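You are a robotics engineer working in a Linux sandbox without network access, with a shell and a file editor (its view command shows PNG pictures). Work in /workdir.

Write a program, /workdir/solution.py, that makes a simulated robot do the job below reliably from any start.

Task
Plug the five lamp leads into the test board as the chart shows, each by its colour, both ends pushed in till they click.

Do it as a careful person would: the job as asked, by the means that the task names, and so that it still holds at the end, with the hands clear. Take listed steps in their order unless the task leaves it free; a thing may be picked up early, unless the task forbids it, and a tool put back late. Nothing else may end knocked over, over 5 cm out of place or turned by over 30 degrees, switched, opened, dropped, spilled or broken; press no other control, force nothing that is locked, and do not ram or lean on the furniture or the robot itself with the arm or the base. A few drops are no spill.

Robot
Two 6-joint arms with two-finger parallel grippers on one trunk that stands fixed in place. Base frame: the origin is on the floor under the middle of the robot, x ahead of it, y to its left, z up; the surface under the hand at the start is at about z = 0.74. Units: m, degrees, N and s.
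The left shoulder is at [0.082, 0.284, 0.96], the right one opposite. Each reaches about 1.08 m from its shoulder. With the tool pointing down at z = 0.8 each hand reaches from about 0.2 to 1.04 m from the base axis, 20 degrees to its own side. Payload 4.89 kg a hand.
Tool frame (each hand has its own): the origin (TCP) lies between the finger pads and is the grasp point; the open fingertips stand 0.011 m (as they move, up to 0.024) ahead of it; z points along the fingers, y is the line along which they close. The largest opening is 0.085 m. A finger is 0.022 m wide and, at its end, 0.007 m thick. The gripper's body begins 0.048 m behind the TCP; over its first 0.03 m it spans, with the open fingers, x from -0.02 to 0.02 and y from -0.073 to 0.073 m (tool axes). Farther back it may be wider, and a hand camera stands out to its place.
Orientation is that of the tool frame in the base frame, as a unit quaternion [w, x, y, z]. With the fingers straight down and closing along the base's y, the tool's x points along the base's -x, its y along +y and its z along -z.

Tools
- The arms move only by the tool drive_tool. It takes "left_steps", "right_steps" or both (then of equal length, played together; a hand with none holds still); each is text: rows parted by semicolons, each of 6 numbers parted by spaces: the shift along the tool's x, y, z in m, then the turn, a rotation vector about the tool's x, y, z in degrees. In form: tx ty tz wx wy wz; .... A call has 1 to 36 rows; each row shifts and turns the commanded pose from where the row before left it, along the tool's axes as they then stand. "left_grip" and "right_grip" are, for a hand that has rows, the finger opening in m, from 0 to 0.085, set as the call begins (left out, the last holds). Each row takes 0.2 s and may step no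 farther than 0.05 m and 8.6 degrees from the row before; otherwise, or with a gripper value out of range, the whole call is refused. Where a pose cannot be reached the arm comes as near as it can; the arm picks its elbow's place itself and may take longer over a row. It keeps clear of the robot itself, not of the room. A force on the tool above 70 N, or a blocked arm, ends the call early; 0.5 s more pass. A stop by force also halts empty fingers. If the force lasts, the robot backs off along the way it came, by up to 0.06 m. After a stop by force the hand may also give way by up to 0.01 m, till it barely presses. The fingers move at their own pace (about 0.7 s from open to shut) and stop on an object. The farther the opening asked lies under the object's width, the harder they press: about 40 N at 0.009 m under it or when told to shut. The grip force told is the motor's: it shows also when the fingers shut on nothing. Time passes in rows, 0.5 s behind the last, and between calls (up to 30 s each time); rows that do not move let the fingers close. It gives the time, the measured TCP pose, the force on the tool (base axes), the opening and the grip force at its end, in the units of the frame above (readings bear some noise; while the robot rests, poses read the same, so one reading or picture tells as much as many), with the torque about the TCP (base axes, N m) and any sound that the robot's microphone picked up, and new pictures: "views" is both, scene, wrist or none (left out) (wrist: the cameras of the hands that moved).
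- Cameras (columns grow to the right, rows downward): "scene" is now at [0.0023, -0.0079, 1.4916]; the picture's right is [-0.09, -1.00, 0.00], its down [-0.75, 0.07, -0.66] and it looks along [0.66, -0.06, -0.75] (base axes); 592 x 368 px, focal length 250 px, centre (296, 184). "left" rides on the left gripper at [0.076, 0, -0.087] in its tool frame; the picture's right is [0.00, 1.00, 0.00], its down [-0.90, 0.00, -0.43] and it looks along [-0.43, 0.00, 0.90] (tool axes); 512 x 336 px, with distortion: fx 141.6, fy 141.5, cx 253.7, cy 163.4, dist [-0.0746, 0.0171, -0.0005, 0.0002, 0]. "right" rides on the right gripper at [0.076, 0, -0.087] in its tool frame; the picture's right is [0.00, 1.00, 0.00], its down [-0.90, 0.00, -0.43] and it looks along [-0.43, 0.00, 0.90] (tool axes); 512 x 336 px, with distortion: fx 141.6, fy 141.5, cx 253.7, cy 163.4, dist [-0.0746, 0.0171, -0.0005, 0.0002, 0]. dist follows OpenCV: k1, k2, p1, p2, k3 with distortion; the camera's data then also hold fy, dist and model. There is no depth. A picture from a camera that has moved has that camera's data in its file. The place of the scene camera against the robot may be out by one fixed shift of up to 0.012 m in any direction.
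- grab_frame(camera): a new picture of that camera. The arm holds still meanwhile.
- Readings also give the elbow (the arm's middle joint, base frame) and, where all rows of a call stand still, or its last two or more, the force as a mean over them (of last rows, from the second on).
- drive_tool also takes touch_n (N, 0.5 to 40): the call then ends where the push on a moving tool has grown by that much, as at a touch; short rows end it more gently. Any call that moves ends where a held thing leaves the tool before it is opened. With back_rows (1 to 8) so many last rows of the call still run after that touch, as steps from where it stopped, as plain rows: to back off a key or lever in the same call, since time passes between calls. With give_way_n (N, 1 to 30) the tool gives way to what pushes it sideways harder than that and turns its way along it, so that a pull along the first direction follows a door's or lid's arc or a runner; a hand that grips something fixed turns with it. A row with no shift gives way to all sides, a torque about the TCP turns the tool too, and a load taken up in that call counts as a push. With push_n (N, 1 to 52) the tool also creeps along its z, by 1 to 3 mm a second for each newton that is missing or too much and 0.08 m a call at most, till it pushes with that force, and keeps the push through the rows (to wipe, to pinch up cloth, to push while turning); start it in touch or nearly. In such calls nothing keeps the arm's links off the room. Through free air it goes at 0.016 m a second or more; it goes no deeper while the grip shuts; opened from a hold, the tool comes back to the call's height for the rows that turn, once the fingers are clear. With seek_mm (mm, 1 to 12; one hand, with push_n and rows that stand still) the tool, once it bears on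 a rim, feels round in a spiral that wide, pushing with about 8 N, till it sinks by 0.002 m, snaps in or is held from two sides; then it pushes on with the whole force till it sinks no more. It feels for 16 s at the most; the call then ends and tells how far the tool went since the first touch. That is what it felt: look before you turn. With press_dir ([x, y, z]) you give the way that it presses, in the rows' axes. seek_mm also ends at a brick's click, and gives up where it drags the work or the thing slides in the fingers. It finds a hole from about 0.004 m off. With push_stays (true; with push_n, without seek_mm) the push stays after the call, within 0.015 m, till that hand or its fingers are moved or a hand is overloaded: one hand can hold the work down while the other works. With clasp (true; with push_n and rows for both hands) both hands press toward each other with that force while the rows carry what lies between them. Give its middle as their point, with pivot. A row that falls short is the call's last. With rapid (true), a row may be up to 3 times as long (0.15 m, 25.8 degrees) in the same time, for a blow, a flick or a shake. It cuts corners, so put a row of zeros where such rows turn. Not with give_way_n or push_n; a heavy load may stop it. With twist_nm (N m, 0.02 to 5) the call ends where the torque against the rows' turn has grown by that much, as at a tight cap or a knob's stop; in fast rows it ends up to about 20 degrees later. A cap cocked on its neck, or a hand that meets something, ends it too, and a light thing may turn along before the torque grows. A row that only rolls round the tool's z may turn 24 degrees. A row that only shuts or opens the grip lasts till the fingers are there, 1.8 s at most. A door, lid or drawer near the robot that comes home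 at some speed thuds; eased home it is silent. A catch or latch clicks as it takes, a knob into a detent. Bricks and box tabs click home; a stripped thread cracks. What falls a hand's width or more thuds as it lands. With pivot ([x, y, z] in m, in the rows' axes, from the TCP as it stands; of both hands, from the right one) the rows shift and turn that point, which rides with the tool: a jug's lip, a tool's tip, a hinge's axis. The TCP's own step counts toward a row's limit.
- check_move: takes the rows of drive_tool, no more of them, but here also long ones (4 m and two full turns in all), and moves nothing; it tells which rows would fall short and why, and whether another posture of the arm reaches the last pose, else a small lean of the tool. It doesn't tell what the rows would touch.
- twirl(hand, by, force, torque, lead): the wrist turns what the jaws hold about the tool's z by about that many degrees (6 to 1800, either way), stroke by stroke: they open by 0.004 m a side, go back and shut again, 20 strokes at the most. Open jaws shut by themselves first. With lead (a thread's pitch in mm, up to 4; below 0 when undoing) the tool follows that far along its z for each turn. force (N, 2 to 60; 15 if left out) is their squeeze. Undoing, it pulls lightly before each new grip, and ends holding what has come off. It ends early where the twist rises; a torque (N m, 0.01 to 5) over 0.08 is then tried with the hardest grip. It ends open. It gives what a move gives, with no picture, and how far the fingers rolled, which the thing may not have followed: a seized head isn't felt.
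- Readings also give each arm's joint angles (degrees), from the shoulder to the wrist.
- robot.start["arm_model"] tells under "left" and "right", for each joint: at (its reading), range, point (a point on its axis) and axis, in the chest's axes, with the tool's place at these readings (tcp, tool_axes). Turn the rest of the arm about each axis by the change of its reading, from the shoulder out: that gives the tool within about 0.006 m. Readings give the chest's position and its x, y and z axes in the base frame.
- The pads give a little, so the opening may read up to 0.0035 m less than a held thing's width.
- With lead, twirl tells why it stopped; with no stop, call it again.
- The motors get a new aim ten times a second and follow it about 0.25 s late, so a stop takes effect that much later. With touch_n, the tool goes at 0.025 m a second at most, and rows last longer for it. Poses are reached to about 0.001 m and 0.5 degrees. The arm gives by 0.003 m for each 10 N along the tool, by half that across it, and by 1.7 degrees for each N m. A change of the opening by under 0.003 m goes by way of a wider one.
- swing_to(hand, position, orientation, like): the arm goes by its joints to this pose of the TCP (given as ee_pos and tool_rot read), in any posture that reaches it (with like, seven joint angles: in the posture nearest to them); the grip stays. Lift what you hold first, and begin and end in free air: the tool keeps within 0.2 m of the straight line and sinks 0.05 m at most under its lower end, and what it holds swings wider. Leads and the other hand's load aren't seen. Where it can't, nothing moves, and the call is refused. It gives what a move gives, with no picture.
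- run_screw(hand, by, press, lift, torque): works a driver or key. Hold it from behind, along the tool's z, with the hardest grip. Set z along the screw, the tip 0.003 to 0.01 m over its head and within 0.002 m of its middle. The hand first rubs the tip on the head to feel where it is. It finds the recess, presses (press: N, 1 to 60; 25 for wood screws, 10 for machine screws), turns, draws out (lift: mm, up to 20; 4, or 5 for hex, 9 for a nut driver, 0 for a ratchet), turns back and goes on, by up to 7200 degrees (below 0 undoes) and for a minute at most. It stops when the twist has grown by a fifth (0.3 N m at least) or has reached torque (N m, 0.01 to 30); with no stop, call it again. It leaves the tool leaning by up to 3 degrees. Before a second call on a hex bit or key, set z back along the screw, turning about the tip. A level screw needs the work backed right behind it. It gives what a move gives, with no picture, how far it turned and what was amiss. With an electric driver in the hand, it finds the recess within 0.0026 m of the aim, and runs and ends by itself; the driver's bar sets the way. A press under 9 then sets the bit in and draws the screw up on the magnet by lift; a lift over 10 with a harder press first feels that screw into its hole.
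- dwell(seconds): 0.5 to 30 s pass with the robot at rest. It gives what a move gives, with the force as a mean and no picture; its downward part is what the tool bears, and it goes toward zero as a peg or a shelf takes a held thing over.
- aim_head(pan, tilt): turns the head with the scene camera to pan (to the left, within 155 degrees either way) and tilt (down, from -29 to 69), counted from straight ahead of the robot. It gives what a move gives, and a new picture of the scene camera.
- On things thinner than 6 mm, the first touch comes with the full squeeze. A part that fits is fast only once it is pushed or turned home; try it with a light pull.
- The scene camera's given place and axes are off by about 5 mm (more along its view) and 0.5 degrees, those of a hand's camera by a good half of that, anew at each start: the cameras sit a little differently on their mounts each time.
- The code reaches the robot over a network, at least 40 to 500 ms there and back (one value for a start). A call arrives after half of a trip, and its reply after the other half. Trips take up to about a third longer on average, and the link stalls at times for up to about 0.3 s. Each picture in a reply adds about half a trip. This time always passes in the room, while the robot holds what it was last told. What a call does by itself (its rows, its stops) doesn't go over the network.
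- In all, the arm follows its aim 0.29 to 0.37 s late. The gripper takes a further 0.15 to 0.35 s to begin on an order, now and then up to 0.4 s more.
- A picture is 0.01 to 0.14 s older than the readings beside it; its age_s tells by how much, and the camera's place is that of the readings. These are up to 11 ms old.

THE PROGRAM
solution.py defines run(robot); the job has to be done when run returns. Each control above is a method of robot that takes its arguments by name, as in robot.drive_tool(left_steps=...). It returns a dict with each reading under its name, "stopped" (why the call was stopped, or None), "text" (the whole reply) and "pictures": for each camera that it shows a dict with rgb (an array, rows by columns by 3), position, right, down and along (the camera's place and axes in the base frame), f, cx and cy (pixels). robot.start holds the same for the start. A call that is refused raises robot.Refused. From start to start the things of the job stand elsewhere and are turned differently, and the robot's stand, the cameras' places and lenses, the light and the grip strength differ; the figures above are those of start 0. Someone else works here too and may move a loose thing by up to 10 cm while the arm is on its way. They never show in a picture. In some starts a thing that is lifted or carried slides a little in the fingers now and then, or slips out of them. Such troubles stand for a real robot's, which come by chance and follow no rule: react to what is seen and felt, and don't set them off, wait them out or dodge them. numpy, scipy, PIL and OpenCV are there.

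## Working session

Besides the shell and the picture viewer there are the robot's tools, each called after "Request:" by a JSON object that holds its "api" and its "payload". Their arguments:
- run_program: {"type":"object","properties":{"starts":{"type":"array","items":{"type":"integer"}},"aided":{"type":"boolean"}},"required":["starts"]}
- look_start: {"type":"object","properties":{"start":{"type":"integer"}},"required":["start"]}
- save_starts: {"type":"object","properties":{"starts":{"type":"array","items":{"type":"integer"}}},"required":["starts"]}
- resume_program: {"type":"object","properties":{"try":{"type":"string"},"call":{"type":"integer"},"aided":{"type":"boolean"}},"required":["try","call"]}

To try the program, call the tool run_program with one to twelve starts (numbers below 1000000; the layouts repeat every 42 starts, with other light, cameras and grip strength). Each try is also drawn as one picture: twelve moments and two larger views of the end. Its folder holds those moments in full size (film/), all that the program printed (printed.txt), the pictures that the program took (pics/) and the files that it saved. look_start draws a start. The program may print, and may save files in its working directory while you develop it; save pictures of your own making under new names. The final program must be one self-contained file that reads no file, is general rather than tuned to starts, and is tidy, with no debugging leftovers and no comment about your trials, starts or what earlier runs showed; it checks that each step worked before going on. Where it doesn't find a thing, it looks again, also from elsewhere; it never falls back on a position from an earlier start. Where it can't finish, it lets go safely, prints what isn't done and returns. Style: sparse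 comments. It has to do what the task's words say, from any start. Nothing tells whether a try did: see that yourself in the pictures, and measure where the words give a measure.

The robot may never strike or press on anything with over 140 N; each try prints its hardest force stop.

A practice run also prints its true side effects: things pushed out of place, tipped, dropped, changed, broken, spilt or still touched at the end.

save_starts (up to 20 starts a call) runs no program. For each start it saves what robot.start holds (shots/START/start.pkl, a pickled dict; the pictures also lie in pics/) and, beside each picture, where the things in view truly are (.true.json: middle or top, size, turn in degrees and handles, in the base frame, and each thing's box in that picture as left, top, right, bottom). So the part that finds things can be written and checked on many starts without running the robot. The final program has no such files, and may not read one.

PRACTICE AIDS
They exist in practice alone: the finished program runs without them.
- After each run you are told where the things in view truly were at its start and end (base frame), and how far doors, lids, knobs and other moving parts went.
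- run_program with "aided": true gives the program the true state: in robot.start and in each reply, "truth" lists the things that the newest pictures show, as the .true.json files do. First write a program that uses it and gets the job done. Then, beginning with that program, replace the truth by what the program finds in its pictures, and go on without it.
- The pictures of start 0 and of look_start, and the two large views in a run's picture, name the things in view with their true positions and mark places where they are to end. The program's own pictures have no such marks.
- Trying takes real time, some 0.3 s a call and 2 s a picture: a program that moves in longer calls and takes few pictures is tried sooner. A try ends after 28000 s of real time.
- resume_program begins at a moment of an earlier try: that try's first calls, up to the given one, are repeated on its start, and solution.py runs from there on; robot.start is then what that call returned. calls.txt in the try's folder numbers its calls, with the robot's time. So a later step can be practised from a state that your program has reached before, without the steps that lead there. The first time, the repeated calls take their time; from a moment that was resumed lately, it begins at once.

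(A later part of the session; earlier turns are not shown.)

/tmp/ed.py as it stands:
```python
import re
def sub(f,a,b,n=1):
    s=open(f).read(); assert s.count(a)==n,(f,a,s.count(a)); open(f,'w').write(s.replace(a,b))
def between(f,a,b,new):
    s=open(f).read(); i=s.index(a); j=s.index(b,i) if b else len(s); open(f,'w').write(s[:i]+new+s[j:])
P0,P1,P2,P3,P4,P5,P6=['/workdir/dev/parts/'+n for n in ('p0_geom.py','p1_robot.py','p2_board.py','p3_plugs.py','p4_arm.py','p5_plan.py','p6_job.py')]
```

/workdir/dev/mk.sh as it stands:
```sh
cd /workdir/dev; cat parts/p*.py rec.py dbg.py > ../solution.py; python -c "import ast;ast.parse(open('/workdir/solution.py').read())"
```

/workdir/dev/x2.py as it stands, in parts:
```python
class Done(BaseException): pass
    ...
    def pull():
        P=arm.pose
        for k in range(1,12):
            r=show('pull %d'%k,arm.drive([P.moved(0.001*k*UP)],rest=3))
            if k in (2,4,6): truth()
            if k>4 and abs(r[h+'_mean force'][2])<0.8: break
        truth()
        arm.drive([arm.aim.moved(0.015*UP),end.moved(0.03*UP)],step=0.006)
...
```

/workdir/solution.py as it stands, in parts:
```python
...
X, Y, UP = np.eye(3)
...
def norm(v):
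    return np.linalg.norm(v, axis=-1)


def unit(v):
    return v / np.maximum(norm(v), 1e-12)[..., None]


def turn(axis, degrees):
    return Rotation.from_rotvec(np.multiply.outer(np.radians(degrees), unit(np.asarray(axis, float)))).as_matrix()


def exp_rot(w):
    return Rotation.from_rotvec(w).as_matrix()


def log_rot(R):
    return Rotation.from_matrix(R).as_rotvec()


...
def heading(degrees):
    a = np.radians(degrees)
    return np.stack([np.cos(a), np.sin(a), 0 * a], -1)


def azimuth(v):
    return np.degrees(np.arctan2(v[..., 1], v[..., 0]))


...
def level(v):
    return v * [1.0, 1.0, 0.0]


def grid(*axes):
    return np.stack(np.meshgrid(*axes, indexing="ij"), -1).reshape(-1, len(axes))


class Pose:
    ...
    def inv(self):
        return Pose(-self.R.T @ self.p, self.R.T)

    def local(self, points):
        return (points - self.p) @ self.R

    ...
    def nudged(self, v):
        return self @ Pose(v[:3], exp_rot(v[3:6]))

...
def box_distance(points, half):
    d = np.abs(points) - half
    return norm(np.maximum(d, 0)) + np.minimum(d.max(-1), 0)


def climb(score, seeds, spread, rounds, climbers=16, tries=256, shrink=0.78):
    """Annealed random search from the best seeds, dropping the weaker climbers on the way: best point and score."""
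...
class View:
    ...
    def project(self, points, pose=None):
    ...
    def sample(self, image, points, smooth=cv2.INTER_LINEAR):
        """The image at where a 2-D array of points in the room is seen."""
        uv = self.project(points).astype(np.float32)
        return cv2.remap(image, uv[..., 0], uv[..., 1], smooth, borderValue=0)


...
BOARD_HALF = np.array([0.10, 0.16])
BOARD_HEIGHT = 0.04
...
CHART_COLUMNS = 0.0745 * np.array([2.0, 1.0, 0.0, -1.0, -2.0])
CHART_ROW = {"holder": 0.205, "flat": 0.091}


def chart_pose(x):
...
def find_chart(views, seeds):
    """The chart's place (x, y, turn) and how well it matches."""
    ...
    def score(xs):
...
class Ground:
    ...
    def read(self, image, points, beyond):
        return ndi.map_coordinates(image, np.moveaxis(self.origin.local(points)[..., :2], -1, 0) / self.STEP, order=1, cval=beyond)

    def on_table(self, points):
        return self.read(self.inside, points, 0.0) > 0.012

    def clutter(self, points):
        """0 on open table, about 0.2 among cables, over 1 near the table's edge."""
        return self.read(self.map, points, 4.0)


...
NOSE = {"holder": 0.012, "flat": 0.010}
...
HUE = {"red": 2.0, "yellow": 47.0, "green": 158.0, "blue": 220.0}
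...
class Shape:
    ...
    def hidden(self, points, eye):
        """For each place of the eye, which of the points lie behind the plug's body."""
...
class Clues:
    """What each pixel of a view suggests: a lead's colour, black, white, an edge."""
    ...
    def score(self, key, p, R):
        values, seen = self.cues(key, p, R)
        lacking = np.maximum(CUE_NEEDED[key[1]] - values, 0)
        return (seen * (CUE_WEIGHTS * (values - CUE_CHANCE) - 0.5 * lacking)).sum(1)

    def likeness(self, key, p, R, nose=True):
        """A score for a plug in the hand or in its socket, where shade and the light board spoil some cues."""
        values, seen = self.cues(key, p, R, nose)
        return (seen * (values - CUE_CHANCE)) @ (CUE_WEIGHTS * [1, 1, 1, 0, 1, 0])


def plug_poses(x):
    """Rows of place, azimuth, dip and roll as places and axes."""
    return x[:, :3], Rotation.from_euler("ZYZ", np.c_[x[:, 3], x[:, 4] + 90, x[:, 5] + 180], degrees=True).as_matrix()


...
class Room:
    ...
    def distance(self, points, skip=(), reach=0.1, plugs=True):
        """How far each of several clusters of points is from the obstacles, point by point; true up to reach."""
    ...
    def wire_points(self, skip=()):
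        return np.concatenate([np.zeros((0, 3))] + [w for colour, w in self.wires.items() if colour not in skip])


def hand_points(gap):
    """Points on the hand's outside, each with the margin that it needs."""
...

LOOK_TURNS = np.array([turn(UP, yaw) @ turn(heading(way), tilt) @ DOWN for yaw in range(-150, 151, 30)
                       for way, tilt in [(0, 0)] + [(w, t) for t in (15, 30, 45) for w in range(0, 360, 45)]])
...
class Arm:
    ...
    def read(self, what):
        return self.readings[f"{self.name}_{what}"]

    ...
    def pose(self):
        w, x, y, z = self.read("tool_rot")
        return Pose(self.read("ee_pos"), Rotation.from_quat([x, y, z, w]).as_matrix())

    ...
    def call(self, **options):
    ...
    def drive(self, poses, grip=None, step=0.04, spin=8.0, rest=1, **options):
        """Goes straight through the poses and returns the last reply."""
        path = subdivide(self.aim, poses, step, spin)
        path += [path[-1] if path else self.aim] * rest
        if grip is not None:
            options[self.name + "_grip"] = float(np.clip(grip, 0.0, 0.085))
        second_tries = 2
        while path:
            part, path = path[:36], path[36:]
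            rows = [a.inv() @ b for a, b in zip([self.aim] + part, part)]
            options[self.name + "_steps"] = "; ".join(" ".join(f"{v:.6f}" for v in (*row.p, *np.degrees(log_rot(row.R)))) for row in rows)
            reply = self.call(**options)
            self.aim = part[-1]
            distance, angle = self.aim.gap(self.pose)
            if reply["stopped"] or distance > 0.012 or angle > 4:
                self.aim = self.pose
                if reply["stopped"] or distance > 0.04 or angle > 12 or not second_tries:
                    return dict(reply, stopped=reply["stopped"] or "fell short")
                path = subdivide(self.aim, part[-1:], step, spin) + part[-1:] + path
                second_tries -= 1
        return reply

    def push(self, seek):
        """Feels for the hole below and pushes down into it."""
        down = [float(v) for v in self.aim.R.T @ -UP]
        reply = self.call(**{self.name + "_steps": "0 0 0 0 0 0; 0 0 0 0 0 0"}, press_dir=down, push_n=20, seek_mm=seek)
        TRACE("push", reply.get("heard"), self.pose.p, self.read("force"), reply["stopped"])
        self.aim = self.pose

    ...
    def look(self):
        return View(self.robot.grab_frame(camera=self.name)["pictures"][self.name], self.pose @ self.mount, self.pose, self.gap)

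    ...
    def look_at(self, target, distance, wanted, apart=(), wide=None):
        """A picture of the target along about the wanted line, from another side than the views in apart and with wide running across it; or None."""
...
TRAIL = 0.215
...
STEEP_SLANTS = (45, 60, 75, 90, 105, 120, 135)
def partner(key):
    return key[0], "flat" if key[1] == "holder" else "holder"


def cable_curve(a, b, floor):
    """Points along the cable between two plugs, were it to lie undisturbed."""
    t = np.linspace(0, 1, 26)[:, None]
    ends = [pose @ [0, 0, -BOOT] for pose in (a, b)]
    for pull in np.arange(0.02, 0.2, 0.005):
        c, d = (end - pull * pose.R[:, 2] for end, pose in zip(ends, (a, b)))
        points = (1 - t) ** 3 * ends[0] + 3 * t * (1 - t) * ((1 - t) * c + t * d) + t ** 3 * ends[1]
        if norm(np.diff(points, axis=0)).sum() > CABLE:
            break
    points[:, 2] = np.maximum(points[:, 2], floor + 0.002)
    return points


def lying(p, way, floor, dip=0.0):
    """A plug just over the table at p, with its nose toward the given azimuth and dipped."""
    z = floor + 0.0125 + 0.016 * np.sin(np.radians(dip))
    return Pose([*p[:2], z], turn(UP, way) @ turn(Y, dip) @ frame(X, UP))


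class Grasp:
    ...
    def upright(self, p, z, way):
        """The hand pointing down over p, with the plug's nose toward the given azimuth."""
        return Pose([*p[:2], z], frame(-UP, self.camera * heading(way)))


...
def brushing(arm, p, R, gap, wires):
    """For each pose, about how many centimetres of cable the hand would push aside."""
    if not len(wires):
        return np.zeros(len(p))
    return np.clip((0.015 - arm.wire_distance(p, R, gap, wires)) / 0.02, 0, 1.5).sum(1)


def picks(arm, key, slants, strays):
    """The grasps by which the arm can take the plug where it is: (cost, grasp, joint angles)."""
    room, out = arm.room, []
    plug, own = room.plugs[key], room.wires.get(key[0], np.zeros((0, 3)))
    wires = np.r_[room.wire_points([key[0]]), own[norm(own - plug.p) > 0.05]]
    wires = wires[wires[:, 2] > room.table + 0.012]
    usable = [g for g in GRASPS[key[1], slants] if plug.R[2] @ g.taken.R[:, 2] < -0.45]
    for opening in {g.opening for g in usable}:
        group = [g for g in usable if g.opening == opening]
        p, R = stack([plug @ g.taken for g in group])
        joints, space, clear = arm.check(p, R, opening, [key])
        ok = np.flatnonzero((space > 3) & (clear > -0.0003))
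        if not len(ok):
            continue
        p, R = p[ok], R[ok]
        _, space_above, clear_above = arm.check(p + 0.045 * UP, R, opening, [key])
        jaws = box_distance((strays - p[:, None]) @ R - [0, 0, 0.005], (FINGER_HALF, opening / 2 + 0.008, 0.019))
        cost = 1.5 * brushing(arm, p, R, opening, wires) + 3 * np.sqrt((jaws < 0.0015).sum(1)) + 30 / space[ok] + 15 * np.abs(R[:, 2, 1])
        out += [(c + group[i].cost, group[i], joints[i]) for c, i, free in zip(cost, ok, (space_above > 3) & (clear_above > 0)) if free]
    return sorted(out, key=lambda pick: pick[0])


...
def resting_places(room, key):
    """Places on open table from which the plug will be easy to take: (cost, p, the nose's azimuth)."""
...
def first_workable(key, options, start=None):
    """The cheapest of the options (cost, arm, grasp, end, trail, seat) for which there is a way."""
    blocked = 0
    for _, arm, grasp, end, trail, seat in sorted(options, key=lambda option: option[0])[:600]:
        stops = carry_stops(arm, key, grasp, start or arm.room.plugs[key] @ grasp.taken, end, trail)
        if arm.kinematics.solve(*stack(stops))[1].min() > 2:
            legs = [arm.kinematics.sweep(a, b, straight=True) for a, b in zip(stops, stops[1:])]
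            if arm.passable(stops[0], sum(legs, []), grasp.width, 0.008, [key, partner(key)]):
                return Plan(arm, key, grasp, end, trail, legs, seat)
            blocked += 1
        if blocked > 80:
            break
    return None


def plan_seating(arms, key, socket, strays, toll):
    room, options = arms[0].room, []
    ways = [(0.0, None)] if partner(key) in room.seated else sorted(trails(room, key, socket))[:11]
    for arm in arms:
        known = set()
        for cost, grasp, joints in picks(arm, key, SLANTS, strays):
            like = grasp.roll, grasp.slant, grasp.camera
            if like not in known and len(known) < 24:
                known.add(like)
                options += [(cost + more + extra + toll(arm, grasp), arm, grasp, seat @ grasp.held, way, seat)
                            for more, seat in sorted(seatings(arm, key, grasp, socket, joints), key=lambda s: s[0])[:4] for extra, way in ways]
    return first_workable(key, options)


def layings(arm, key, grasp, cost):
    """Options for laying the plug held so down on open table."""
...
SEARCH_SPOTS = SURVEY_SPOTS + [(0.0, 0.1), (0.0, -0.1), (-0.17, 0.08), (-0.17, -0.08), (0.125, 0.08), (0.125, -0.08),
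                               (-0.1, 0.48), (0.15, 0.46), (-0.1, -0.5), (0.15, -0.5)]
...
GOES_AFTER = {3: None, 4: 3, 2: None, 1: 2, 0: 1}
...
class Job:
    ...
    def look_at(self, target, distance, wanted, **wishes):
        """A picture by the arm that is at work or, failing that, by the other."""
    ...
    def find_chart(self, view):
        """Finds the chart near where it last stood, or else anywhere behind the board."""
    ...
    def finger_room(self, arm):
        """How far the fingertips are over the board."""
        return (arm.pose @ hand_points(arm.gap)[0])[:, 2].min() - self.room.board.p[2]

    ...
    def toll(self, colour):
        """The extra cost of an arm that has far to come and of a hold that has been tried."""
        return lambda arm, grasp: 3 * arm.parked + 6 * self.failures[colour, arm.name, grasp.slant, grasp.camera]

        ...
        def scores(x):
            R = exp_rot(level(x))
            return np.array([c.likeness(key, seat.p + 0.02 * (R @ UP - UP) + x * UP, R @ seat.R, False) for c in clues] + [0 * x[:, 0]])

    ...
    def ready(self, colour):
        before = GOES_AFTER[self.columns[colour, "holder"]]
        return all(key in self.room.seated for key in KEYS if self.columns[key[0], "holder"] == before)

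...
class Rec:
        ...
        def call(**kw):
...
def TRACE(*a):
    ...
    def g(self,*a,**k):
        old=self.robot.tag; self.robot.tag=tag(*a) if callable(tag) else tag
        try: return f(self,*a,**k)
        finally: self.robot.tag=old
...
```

View /workdir/runs/021_start35/film.png

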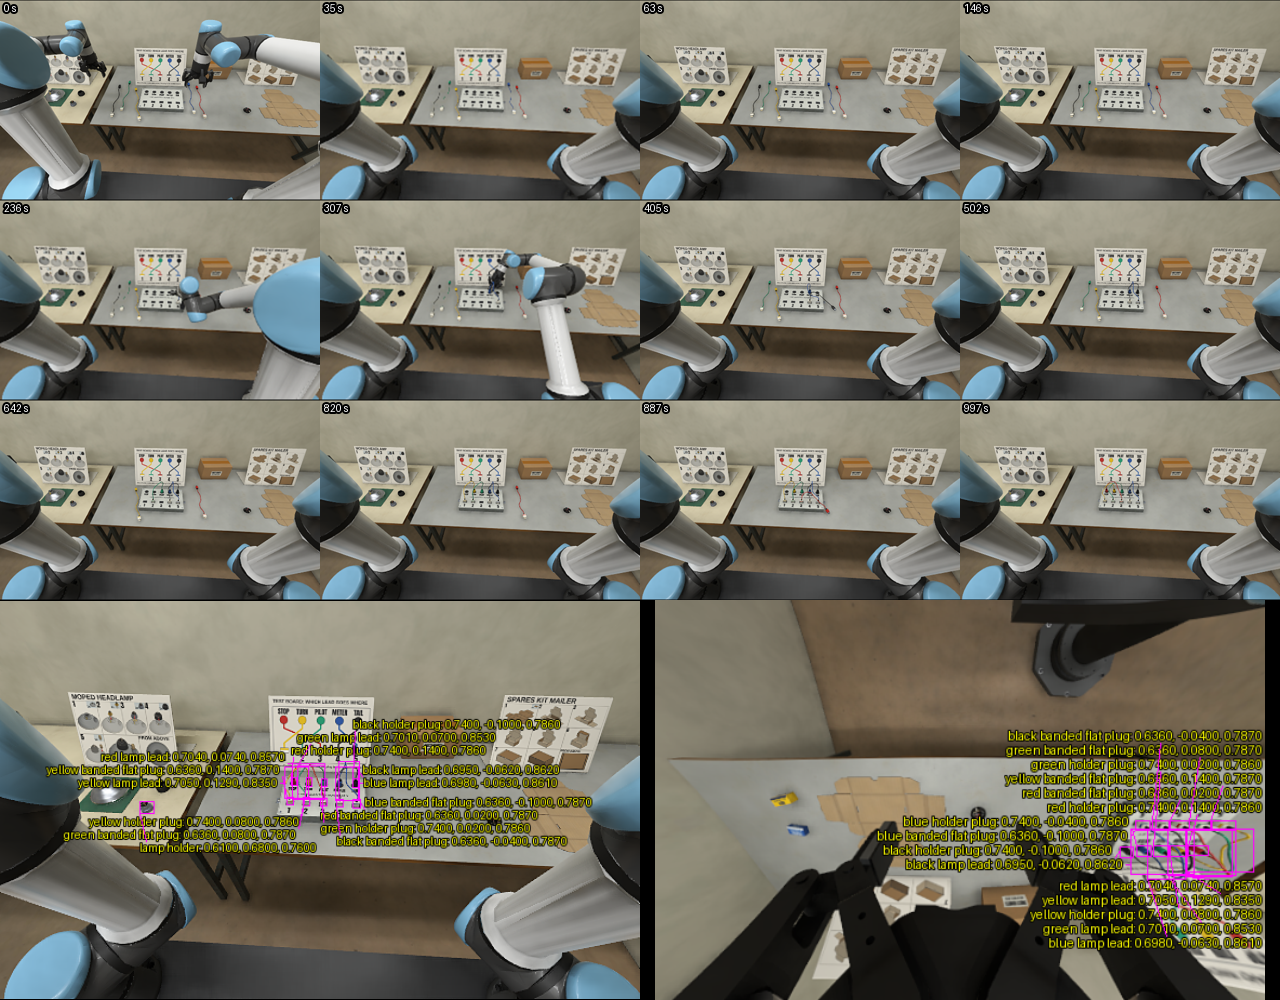

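```bash
cd /workdir/dev; cp -r parts parts_021; awk 'length>132 {print FILENAME":"FNR": "length": "$0}' parts/p*.py
```

```text
parts/p2_board.py:80: 135:     unpack = lambda x: (Pose(x[:3], turn(UP, x[3])), {"left": mounts["left"].nudged(x[4:10]), "right": mounts["right"].nudged(x[10:])})
parts/p2_board.py:92: 135:             misses = [(view.project(board @ points, view.tool @ fitted[hand]) - pixels).ravel() for hand, view, points, pixels in seen]
parts/p2_board.py:118: 137:         for row, height, width, ink in ((0.236, 0.009, 0.023, 0.55), (CHART_ROW["flat"], 0.004, 0.017, 0.8), (0.055, 0.015, 0.008, 0.6)):
parts/p3_plugs.py:47: 133:                     self.edges.append((at(a, t), UP, normal, normals[k - 1], len(outline) == 4, strength * (z1 - z0) / count, stuff))
parts/p3_plugs.py:53: 142:                     self.edges.append((at(q, t), unit(b - a), normal, cap if real else normal, crease, strength * width / len(across), stuff))
parts/p3_plugs.py:84: 135:         self.paint = {colour: strong * np.exp(-(wrap(hue - h) / (13 if colour == "yellow" else 20)) ** 2) for colour, h in HUE.items()}
parts/p3_plugs.py:88: 143:         self.layers = {colour: np.dstack([paint, self.white, self.dark, view.free]).astype(np.float32) for colour, paint in self.paint.items()}
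parts/p3_plugs.py:160: 136:     return np.r_[[(*q, z) for q in body for z in (-0.012, 0.012)], grid((-nose[0], nose[0]), (-nose[1], nose[1]), [0.012 + NOSE[kind]])]
parts/p3_plugs.py:178: 139:         likely = ~printed if anywhere else room.ground.on_table(spots) & (box_distance(room.board.local(spots)[:, :2], BOARD_HALF) > 0.006)
parts/p3_plugs.py:179: 136:         spots = spots[(norm(level(spots - centre)) < reach) & likely & (room.distance(spots[None] + 0.02 * UP, plugs=False)[0] > -0.01)]
parts/p3_plugs.py:197: 149:         air = np.minimum(points[..., 2] - room.table, box_distance(room.board.local(points) + UP * BOARD_HEIGHT, (*BOARD_HALF, BOARD_HEIGHT))).min(1)
parts/p3_plugs.py:199: 170:         return seen - 30 * np.maximum(-air - 0.0005, 0) - 0.06 * np.tanh(np.maximum(air - 0.0005, 0) / 0.006) - 0.025 * askew - 3 * np.maximum(air, 0) * (len(clues) == 1)
parts/p3_plugs.py:212: 135:         found |= np.min([c.view.sample(c.paint[colour] * c.view.free, points) for c in clues], 0) > (0.8 if colour == "black" else 0.5)
parts/p3_plugs.py:218: 133:     """A cable's course from the boot of a plug as the view shows it, millimetre by millimetre, and how plainly it shows (0 to 1)."""
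parts/p3_plugs.py:227: 135:         middle, end, left, right = view.sample(paint, np.array([(ends + courses[parent, -1]) / 2, ends, ends + across, ends - across]))
parts/p3_plugs.py:234: 136:     return np.concatenate([np.linspace(a, b, 6, endpoint=False) for a, b in zip(courses[0], courses[0, 1:])]), scores[0] * step / length
parts/p3_plugs.py:239: 133:     first = np.concatenate([np.zeros(0)] + [clues[0].score(key, *plug_poses(seeds[i:i + 1000])) for i in range(0, len(seeds), 1000)])
parts/p3_plugs.py:255: 155:     top = plug.p + 0.0075 * UP + grid(np.arange(-0.008, 0.0081, 0.002), np.arange(-0.009, 0.011, 0.002)) @ [unit(np.cross(UP, plug.R[:, 2])), plug.R[:, 2]]
parts/p3_plugs.py:269: 138:             there = ((seen == other) & (read(clues.paint[other], course) > 0.3))[slice(4, 235) if other == "black" else slice(None)].sum()
parts/p4_arm.py:20: 136:         out = [(Pose([0.04, 0, 0.4], np.eye(3)), (0.14, 0.55, 0.40), 0.02), (Pose([-0.02, 0, 1.2], np.eye(3)), (0.09, 0.09, 0.4), 0.02)]
parts/p4_arm.py:190: 138:             options[self.name + "_steps"] = "; ".join(" ".join(f"{v:.6f}" for v in (*row.p, *np.degrees(log_rot(row.R)))) for row in rows)
parts/p4_arm.py:242: 150:         """A picture of the target along about the wanted line, from another side than the views in apart and with wide running across it; or None."""
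parts/p5_plan.py:87: 137:         cost = 1.5 * brushing(arm, p, R, opening, wires) + 3 * np.sqrt((jaws < 0.0015).sum(1)) + 30 / space[ok] + 15 * np.abs(R[:, 2, 1])
parts/p5_plan.py:88: 136:         out += [(c + group[i].cost, group[i], joints[i]) for c, i, free in zip(cost, ok, (space_above > 3) & (clear_above > 0)) if free]
parts/p5_plan.py:97: 155:     p, R = p[:, None] - pull[:, None] * out, exp_rot((np.cross(out, UP) * np.radians(tilt)[:, None]).reshape(-1, 3)).reshape(len(p), -1, 3, 3) @ R[:, None]
parts/p5_plan.py:136: 157:                  *(grasp.upright(p, z, trail + 180) for p in lane), grasp.upright(over, z, trail + 180), grasp.upright(over, low + drop - 0.04, trail + 180),
parts/p5_plan.py:165: 133:     cost = 2 * brushing(arm, p, R, grasp.width, room.wire_points([key[0]])) + 30 / np.maximum(space, 1) + 0.4 * abs(grasp.slant - 35)
parts/p5_plan.py:191: 149:             out.append((25 * room.ground.clutter(line) @ [0.35, 0.15, 0.1, 0.1, 0.1, 0.1, 0.1] + 8 * norm(level(p - plug.p)) + 0.1 / beside, p, way))
parts/p5_plan.py:225: 143:                             for more, seat in sorted(seatings(arm, key, grasp, socket, joints), key=lambda s: s[0])[:4] for extra, way in ways]
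parts/p5_plan.py:234: 158:               for more, p, way in sorted(resting_places(room, key), key=lambda place: place[0])[:8] for dip in (0, 25, 50) if dip <= max(90 - grasp.slant, 0)]
parts/p5_plan.py:236: 133:     return [(cost + more, arm, grasp, end, trail, None) for (more, end, trail), s, c in zip(places, space, clear) if s > 3 and c > 0]
parts/p5_plan.py:242: 149:         ranked = sorted(((cost + 0.1 * abs(grasp.slant - 75) + toll(arm, grasp), grasp) for cost, grasp, _ in picks(arm, key, STEEP_SLANTS, strays)),
parts/p6_job.py:69: 140:                         i = np.argmax(sight @ unit(slope * heading(yaw) - UP) + 0.15 * unlike - 0.0005 * np.abs(joints - arm.joints).max(1))
parts/p6_job.py:106: 154:                 place, match = find_chart([view], np.r_[chart.p[:2], azimuth(chart.R[:, 0])] + grid(*[np.arange(-3, 4) * s for s in (0.006, 0.006, 1.5)]))
parts/p6_job.py:160: 143:             view = self.look_at(pose.p, 0.14, side * across - 0.6 * (side == 0) * level(pose.R[:, 2]) - UP, apart=[c.view for c in clues[-2:]])
parts/p6_job.py:166: 135:             seeds = [row + np.r_[s * ray, yaw, dip, 0] for s, yaw, dip in grid(np.arange(-0.06, 0.031, 0.003), (0, 180), (0, -25, 25))]
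parts/p6_job.py:180: 140:             spots = [room.board @ [u, v, 0.01 - BOARD_HEIGHT * (abs(u) > BOARD_HALF[0] or abs(v) > BOARD_HALF[1])] for u, v in SEARCH_SPOTS]
parts/p6_job.py:238: 134:         match = Clues(plan.arm.look()).likeness(plan.key, expected @ (slides[:, None] * UP), np.tile(expected.R, (len(slides), 1, 1)))
parts/p6_job.py:282: 135:             room.plugs[partner(key)] = lying(plan.end.p + (TRAIL if plan.seat else 0.29) * heading(plan.trail), plan.trail, room.table)
parts/p6_job.py:470: 136:             return np.array([c.likeness(key, seat.p + 0.02 * (R @ UP - UP) + x * UP, R @ seat.R, False) for c in clues] + [0 * x[:, 0]])
parts/p6_job.py:473: 154:         x, _ = climb(lambda x: norm(np.maximum(scores(x), 0).T) - 5 * norm(level(x)) ** 2, seeds, np.array([0.02, 0.02, 0.0005]), 5, climbers=4, tries=64)
parts/p6_job.py:508: 156:             return self.failures[colour] // 5, -seated, not self.ready(colour), colour in self.under, list(GOES_AFTER).index(self.columns[colour, "holder"])
```

```bash
cd /workdir/dev; python - <<'E'
exec(open('/tmp/ed.py').read())
sub(P2,'''    unpack = lambda x: (Pose(x[:3], turn(UP, x[3])), {"left": mounts["left"].nudged(x[4:10]), "right": mounts["right"].nudged(x[10:])})
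''','''
    def unpack(x):
        return Pose(x[:3], turn(UP, x[3])), {"left": mounts["left"].nudged(x[4:10]), "right": mounts["right"].nudged(x[10:])}

''')
sub(P2,'''            misses = [(view.project(board @ points, view.tool @ fitted[hand]) - pixels).ravel() for hand, view, points, pixels in seen]''',
'''            misses = [(view.project(board @ points, view.tool @ fitted[hand]) - pixels).ravel()
                      for hand, view, points, pixels in seen]''')
sub(P2,'''        for row, height, width, ink in ((0.236, 0.009, 0.023, 0.55), (CHART_ROW["flat"], 0.004, 0.017, 0.8), (0.055, 0.015, 0.008, 0.6)):''',
'''        for row, height, width, ink in CHART_MARKS:''')
sub(P2,'''CHART_ROW = {"holder": 0.205, "flat": 0.091}
''','''CHART_ROW = {"holder": 0.205, "flat": 0.091}
CHART_MARKS = (0.236, 0.009, 0.023, 0.55), (CHART_ROW["flat"], 0.004, 0.017, 0.8), (0.055, 0.015, 0.008, 0.6)
''')
sub(P3,'''                    self.edges.append((at(a, t), UP, normal, normals[k - 1], len(outline) == 4, strength * (z1 - z0) / count, stuff))''',
'''                    weight = strength * (z1 - z0) / count
                    self.edges.append((at(a, t), UP, normal, normals[k - 1], len(outline) == 4, weight, stuff))''')
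sub(P3,'''                    self.edges.append((at(q, t), unit(b - a), normal, cap if real else normal, crease, strength * width / len(across), stuff))''',
'''                    weight = strength * width / len(across)
                    self.edges.append((at(q, t), unit(b - a), normal, cap if real else normal, crease, weight, stuff))''')
sub(P3,'''(13 if colour == "yellow" else 20)) ** 2) for colour, h in HUE.items()}''','''(13 if colour == "yellow" else 20)) ** 2)
                      for colour, h in HUE.items()}''')
sub(P3,'''view.free]).astype(np.float32) for colour, paint in self.paint.items()}''','''view.free]).astype(np.float32)
                       for colour, paint in self.paint.items()}''')
sub(P3,'''    return np.r_[[(*q, z) for q in body for z in (-0.012, 0.012)], grid((-nose[0], nose[0]), (-nose[1], nose[1]), [0.012 + NOSE[kind]])]''',
'''    tip = grid((-nose[0], nose[0]), (-nose[1], nose[1]), [0.012 + NOSE[kind]])
    return np.r_[[(*q, z) for q in body for z in (-0.012, 0.012)], tip]''')
sub(P3,'''        likely = ~printed if anywhere else room.ground.on_table(spots) & (box_distance(room.board.local(spots)[:, :2], BOARD_HALF) > 0.006)
        spots = spots[(norm(level(spots - centre)) < reach) & likely & (room.distance(spots[None] + 0.02 * UP, plugs=False)[0] > -0.01)]
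''','''        beside = box_distance(room.board.local(spots)[:, :2], BOARD_HALF) > 0.006
        likely = ~printed if anywhere else room.ground.on_table(spots) & beside
        in_open = room.distance(spots[None] + 0.02 * UP, plugs=False)[0] > -0.01
        spots = spots[(norm(level(spots - centre)) < reach) & likely & in_open]
''')
sub(P3,'''        air = np.minimum(points[..., 2] - room.table, box_distance(room.board.local(points) + UP * BOARD_HEIGHT, (*BOARD_HALF, BOARD_HEIGHT))).min(1)
''','''        off_board = box_distance(room.board.local(points) + UP * BOARD_HEIGHT, (*BOARD_HALF, BOARD_HEIGHT))
        air = np.minimum(points[..., 2] - room.table, off_board).min(1)
        sunk, afloat = np.maximum(-air - 0.0005, 0), np.tanh(np.maximum(air - 0.0005, 0) / 0.006)
''')
sub(P3,'''        return seen - 30 * np.maximum(-air - 0.0005, 0) - 0.06 * np.tanh(np.maximum(air - 0.0005, 0) / 0.006) - 0.025 * askew - 3 * np.maximum(air, 0) * (len(clues) == 1)''',
'''        return seen - 30 * sunk - 0.06 * afloat - 0.025 * askew - 3 * np.maximum(air, 0) * (len(clues) == 1)''')
sub(P3,'''        found |= np.min([c.view.sample(c.paint[colour] * c.view.free, points) for c in clues], 0) > (0.8 if colour == "black" else 0.5)''',
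'''        paint = np.min([c.view.sample(c.paint[colour] * c.view.free, points) for c in clues], 0)
        found |= paint > (0.8 if colour == "black" else 0.5)''')
sub(P3,'''    """A cable's course from the boot of a plug as the view shows it, millimetre by millimetre, and how plainly it shows (0 to 1)."""''',
'''    """A cable's course from the boot of a plug, millimetre by millimetre, and how plainly the view shows it (0 to 1)."""''')
sub(P3,'''        middle, end, left, right = view.sample(paint, np.array([(ends + courses[parent, -1]) / 2, ends, ends + across, ends - across]))''',
'''        probes = np.array([(ends + courses[parent, -1]) / 2, ends, ends + across, ends - across])
        middle, end, left, right = view.sample(paint, probes)''')
sub(P3,'''    return np.concatenate([np.linspace(a, b, 6, endpoint=False) for a, b in zip(courses[0], courses[0, 1:])]), scores[0] * step / length''',
'''    course = np.concatenate([np.linspace(a, b, 6, endpoint=False) for a, b in zip(courses[0], courses[0, 1:])])
    return course, scores[0] * step / length''')
sub(P3,'''    first = np.concatenate([np.zeros(0)] + [clues[0].score(key, *plug_poses(seeds[i:i + 1000])) for i in range(0, len(seeds), 1000)])''',
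'''    batches = [clues[0].score(key, *plug_poses(seeds[i:i + 1000])) for i in range(0, len(seeds), 1000)]
    first = np.concatenate([np.zeros(0)] + batches)''')
sub(P3,'''    top = plug.p + 0.0075 * UP + grid(np.arange(-0.008, 0.0081, 0.002), np.arange(-0.009, 0.011, 0.002)) @ [unit(np.cross(UP, plug.R[:, 2])), plug.R[:, 2]]''',
'''    top = grid(np.arange(-0.008, 0.0081, 0.002), np.arange(-0.009, 0.011, 0.002))
    top = plug.p + 0.0075 * UP + top @ [unit(np.cross(UP, plug.R[:, 2])), plug.R[:, 2]]''')
sub(P3,'''            there = ((seen == other) & (read(clues.paint[other], course) > 0.3))[slice(4, 235) if other == "black" else slice(None)].sum()''',
'''            hidden = (seen == other) & (read(clues.paint[other], course) > 0.3)
            there = (hidden[4:235] if other == "black" else hidden).sum()''')
sub(P4,'''        out = [(Pose([0.04, 0, 0.4], np.eye(3)), (0.14, 0.55, 0.40), 0.02), (Pose(''','''        out = [(Pose([0.04, 0, 0.4], np.eye(3)), (0.14, 0.55, 0.40), 0.02),
               (Pose(''')
sub(P4,'''            rows = [a.inv() @ b for a, b in zip([self.aim] + part, part)]
            options[self.name + "_steps"] = "; ".join(" ".join(f"{v:.6f}" for v in (*row.p, *np.degrees(log_rot(row.R)))) for row in rows)
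''','''            options[self.name + "_steps"] = "; ".join(row_text(a.inv() @ b) for a, b in zip([self.aim] + part, part))
''')
sub(P4,'''LOOK_TURNS = np''','''def row_text(step):
    return " ".join(f"{v:.6f}" for v in (*step.p, *np.degrees(log_rot(step.R))))


LOOK_TURNS = np''')
sub(P4,'''        """A picture of the target along about the wanted line, from another side than the views in apart and with wide running across it; or None."""''',
'''        """A picture along about the wanted line, from another side than the views in apart, with wide running across it."""''')
sub(P5,'''        cost = 1.5 * brushing(arm, p, R, opening, wires) + 3 * np.sqrt((jaws < 0.0015).sum(1)) + 30 / space[ok] + 15 * np.abs(R[:, 2, 1])
        out += [(c + group[i].cost, group[i], joints[i]) for c, i, free in zip(cost, ok, (space_above > 3) & (clear_above > 0)) if free]
''','''        cables = 1.5 * brushing(arm, p, R, opening, wires) + 3 * np.sqrt((jaws < 0.0015).sum(1))
        cost, free = cables + 30 / space[ok] + 15 * np.abs(R[:, 2, 1]), (space_above > 3) & (clear_above > 0)
        out += [(c + group[i].cost, group[i], joints[i]) for c, i in zip(cost[free], ok[free])]
''')
sub(P5,'''    p, R = p[:, None] - pull[:, None] * out, exp_rot((np.cross(out, UP) * np.radians(tilt)[:, None]).reshape(-1, 3)).reshape(len(p), -1, 3, 3) @ R[:, None]
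''','''    leans = exp_rot((np.cross(out, UP) * np.radians(tilt)[:, None]).reshape(-1, 3)).reshape(len(p), -1, 3, 3)
    p, R = p[:, None] - pull[:, None] * out, leans @ R[:, None]
''')
sub(P5,'''                 *(grasp.upright(p, z, trail + 180) for p in lane), grasp.upright(over, z, trail + 180), grasp.upright(over, low + drop - 0.04, trail + 180),
''','''                 *(grasp.upright(p, z, trail + 180) for p in (*lane, over)), grasp.upright(over, low + drop - 0.04, trail + 180),
''')
sub(P5,'''    cost = 2 * brushing(arm, p, R, grasp.width, room.wire_points([key[0]])) + 30 / np.maximum(space, 1) + 0.4 * abs(grasp.slant - 35)''',
'''    cables = brushing(arm, p, R, grasp.width, room.wire_points([key[0]]))
    cost = 2 * cables + 30 / np.maximum(space, 1) + 0.4 * abs(grasp.slant - 35)''')
sub(P5,'''            out.append((25 * room.ground.clutter(line) @ [0.35, 0.15, 0.1, 0.1, 0.1, 0.1, 0.1] + 8 * norm(level(p - plug.p)) + 0.1 / beside, p, way))''',
'''            clutter = room.ground.clutter(line) @ [0.35, 0.15, 0.1, 0.1, 0.1, 0.1, 0.1]
            out.append((25 * clutter + 8 * norm(level(p - plug.p)) + 0.1 / beside, p, way))''')
sub(P5,'''                options += [(cost + more + extra + toll(arm, grasp), arm, grasp, seat @ grasp.held, way, seat)
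                            for more, seat in sorted(seatings(arm, key, grasp, socket, joints), key=lambda s: s[0])[:4] for extra, way in ways]''',
'''                options += [(cost + more + extra + toll(arm, grasp), arm, grasp, seat @ grasp.held, way, seat)
                            for more, seat in cheapest(seatings(arm, key, grasp, socket, joints), 4) for extra, way in ways]''')
sub(P5,'''for more, p, way in sorted(resting_places(room, key), key=lambda place: place[0])[:8] for dip in (0, 25, 50) if dip <= max(90 - grasp.slant, 0)]''',
'''for more, p, way in cheapest(resting_places(room, key), 8) for dip in (0, 25, 50) if dip <= max(90 - grasp.slant, 0)]''')
sub(P5,'''    return [(cost + more, arm, grasp, end, trail, None) for (more, end, trail), s, c in zip(places, space, clear) if s > 3 and c > 0]''',
'''    return [(cost + more, arm, grasp, end, trail, None) for (more, end, trail), ok in zip(places, (space > 3) & (clear > 0)) if ok]''')
sub(P5,'''        ranked = sorted(((cost + 0.1 * abs(grasp.slant - 75) + toll(arm, grasp), grasp) for cost, grasp, _ in picks(arm, key, STEEP_SLANTS, strays)),
                        key=lambda pick: pick[0])
        for cost, grasp in list({(g.slant, g.camera): (c, g) for c, g in ranked[::-1]}.values()):
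            options += sorted(layings(arm, key, grasp, cost), key=lambda option: option[0])[:5]
''','''        ranked = cheapest((cost + 0.1 * abs(grasp.slant - 75) + toll(arm, grasp), grasp)
                          for cost, grasp, _ in picks(arm, key, STEEP_SLANTS, strays))
        for cost, grasp in {(g.slant, g.camera): (c, g) for c, g in ranked[::-1]}.values():
            options += cheapest(layings(arm, key, grasp, cost), 5)
''')
sub(P5,'''    return sorted(out, key=lambda pick: pick[0])''','''    return cheapest(out)''')
sub(P5,'''in sorted(options, key=lambda option: option[0])[:600]:''','''in cheapest(options, 600):''')
sub(P5,'''def cable_curve(a, b, floor):''','''def cheapest(options, count=None):
    return sorted(options, key=lambda option: option[0])[:count]


def cable_curve(a, b, floor):''')
sub(P6,'''                        i = np.argmax(sight @ unit(slope * heading(yaw) - UP) + 0.15 * unlike - 0.0005 * np.abs(joints - arm.joints).max(1))''',
'''                        effort = np.abs(joints - arm.joints).max(1)
                        i = np.argmax(sight @ unit(slope * heading(yaw) - UP) + 0.15 * unlike - 0.0005 * effort)''')
sub(P6,'''                place, match = find_chart([view], np.r_[chart.p[:2], azimuth(chart.R[:, 0])] + grid(*[np.arange(-3, 4) * s for s in (0.006, 0.006, 1.5)]))''',
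'''                shifts = grid(*[np.arange(-3, 4) * step for step in (0.006, 0.006, 1.5)])
                place, match = find_chart([view], np.r_[chart.p[:2], azimuth(chart.R[:, 0])] + shifts)''')
sub(P6,'''            view = self.look_at(pose.p, 0.14, side * across - 0.6 * (side == 0) * level(pose.R[:, 2]) - UP, apart=[c.view for c in clues[-2:]])''',
'''            wanted = side * across - 0.6 * (side == 0) * level(pose.R[:, 2]) - UP
            view = self.look_at(pose.p, 0.14, wanted, apart=[c.view for c in clues[-2:]])''')
sub(P6,'''            seeds = [row + np.r_[s * ray, yaw, dip, 0] for s, yaw, dip in grid(np.arange(-0.06, 0.031, 0.003), (0, 180), (0, -25, 25))]''',
'''            changes = grid(np.arange(-0.06, 0.031, 0.003), (0, 180), (0, -25, 25))
            seeds = [row + np.r_[s * ray, yaw, dip, 0] for s, yaw, dip in changes]''')
sub(P6,'''or abs(v) > BOARD_HALF[1])] for u, v in SEARCH_SPOTS]''','''or abs(v) > BOARD_HALF[1])]
                     for u, v in SEARCH_SPOTS]''')
sub(P6,'''        match = Clues(plan.arm.look()).likeness(plan.key, expected @ (slides[:, None] * UP), np.tile(expected.R, (len(slides), 1, 1)))''',
'''        p, R = expected @ (slides[:, None] * UP), np.tile(expected.R, (len(slides), 1, 1))
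        match = Clues(plan.arm.look()).likeness(plan.key, p, R)''')
sub(P6,'''            room.plugs[partner(key)] = lying(plan.end.p + (TRAIL if plan.seat else 0.29) * heading(plan.trail), plan.trail, room.table)''',
'''            loose_end = plan.end.p + (TRAIL if plan.seat else 0.29) * heading(plan.trail)
            room.plugs[partner(key)] = lying(loose_end, plan.trail, room.table)''')
sub(P6,'''            return np.array([c.likeness(key, seat.p + 0.02 * (R @ UP - UP) + x * UP, R @ seat.R, False) for c in clues] + [0 * x[:, 0]])

''','''            p = seat.p + 0.02 * (R @ UP - UP) + x * UP
            return np.array([c.likeness(key, p, R @ seat.R, False) for c in clues] + [0 * x[:, 0]])

        def total(x):
            return norm(np.maximum(scores(x), 0).T) - 5 * norm(level(x)) ** 2

''')
sub(P6,'''climb(lambda x: norm(np.maximum(scores(x), 0).T) - 5 * norm(level(x)) ** 2, seeds,''','''climb(total, seeds,''')
sub(P6,'''            return self.failures[colour] // 5, -seated, not self.ready(colour), colour in self.under, list(GOES_AFTER).index(self.columns[colour, "holder"])''',
'''            order = list(GOES_AFTER).index(self.columns[colour, "holder"])
            return self.failures[colour] // 5, -seated, not self.ready(colour), colour in self.under, order''')
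sub(P6,'''        return (arm.pose @ hand_points(arm.gap)[0])[:, 2].min() - self.room.board.p[2]''',
'''        points, margins = hand_points(arm.gap)
        return (arm.pose @ points[margins == 0])[:, 2].min() - self.room.board.p[2]''')
E
awk 'length>132 {print FILENAME":"FNR": "length": "$0}' parts/p*.py; sh mk.sh
cat > final.sh <<'E'
cd /workdir/dev; python - <<'P'
import glob,re,ast
src=''.join(open(f).read() for f in sorted(glob.glob('parts/p*.py')))
src=re.sub(r'(?m)^ *TRACE\(.*\)\n','',src)
src=src.replace('reply = self.call(**{self.name + "_steps": "0 0','self.call(**{self.name + "_steps": "0 0')
src=re.sub(r'\n{4,}','\n\n\n',src).rstrip()+'\n'
assert 'TRACE' not in src
ast.parse(src)
open('/workdir/solution.py','w').write(src)
P
E
cat fake.py | head -60
```

```text
from lib import *
import json
def truth(s):
    T={}
    for c in ['scene','left','right']:
        for t in json.load(open(f'/workdir/shots/{s}/pics/000_{c}.true.json'))['things']: T[t['name']]=t
    return T
NAME={'holder':' holder plug','flat':' banded flat plug'}
def tpose(T,key):
    t=T[key[0]+NAME[key[1]]]; z=heading(t['yaw']+90)*(1 if key[1]=='holder' else -1)
    return Pose(np.array(t['centre'])-z*NOSE[key[1]]/2,frame(z,UP))
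class FR: pass
def world(s):
    r=FR(); r.start=shot(s); room=Room(); rd=dict(r.start)
    arms={h:Arm(r,h,room,rd) for h in HANDS}
    for h in HANDS: rd[h+'_ee_pos']=[0.42,0.66*SIDE[h],1.1]; arms[h].aim=arms[h].pose
    arms['left'].other,arms['right'].other=arms['right'],arms['left']
    T=truth(s)
    b,_=find_board(View(r.start['pictures']['scene'],camera_pose(r.start['pictures']['scene']))); room.board=Pose(b.p,np.eye(3))
    c=T.get('wiring chart')
    if c: yaw=c['yaw']+90; room.chart=chart_pose([*(np.array(c['centre'])-heading(yaw)*0.193/2)[:2],yaw])
    else: room.chart=chart_pose([b.p[0]+0.17,b.p[1],0])
    for col in COLOURS:
        for k in NAME:
            if col+NAME[k] in T: room.plugs[col,k]=tpose(T,(col,k))
    return room,arms,T
```

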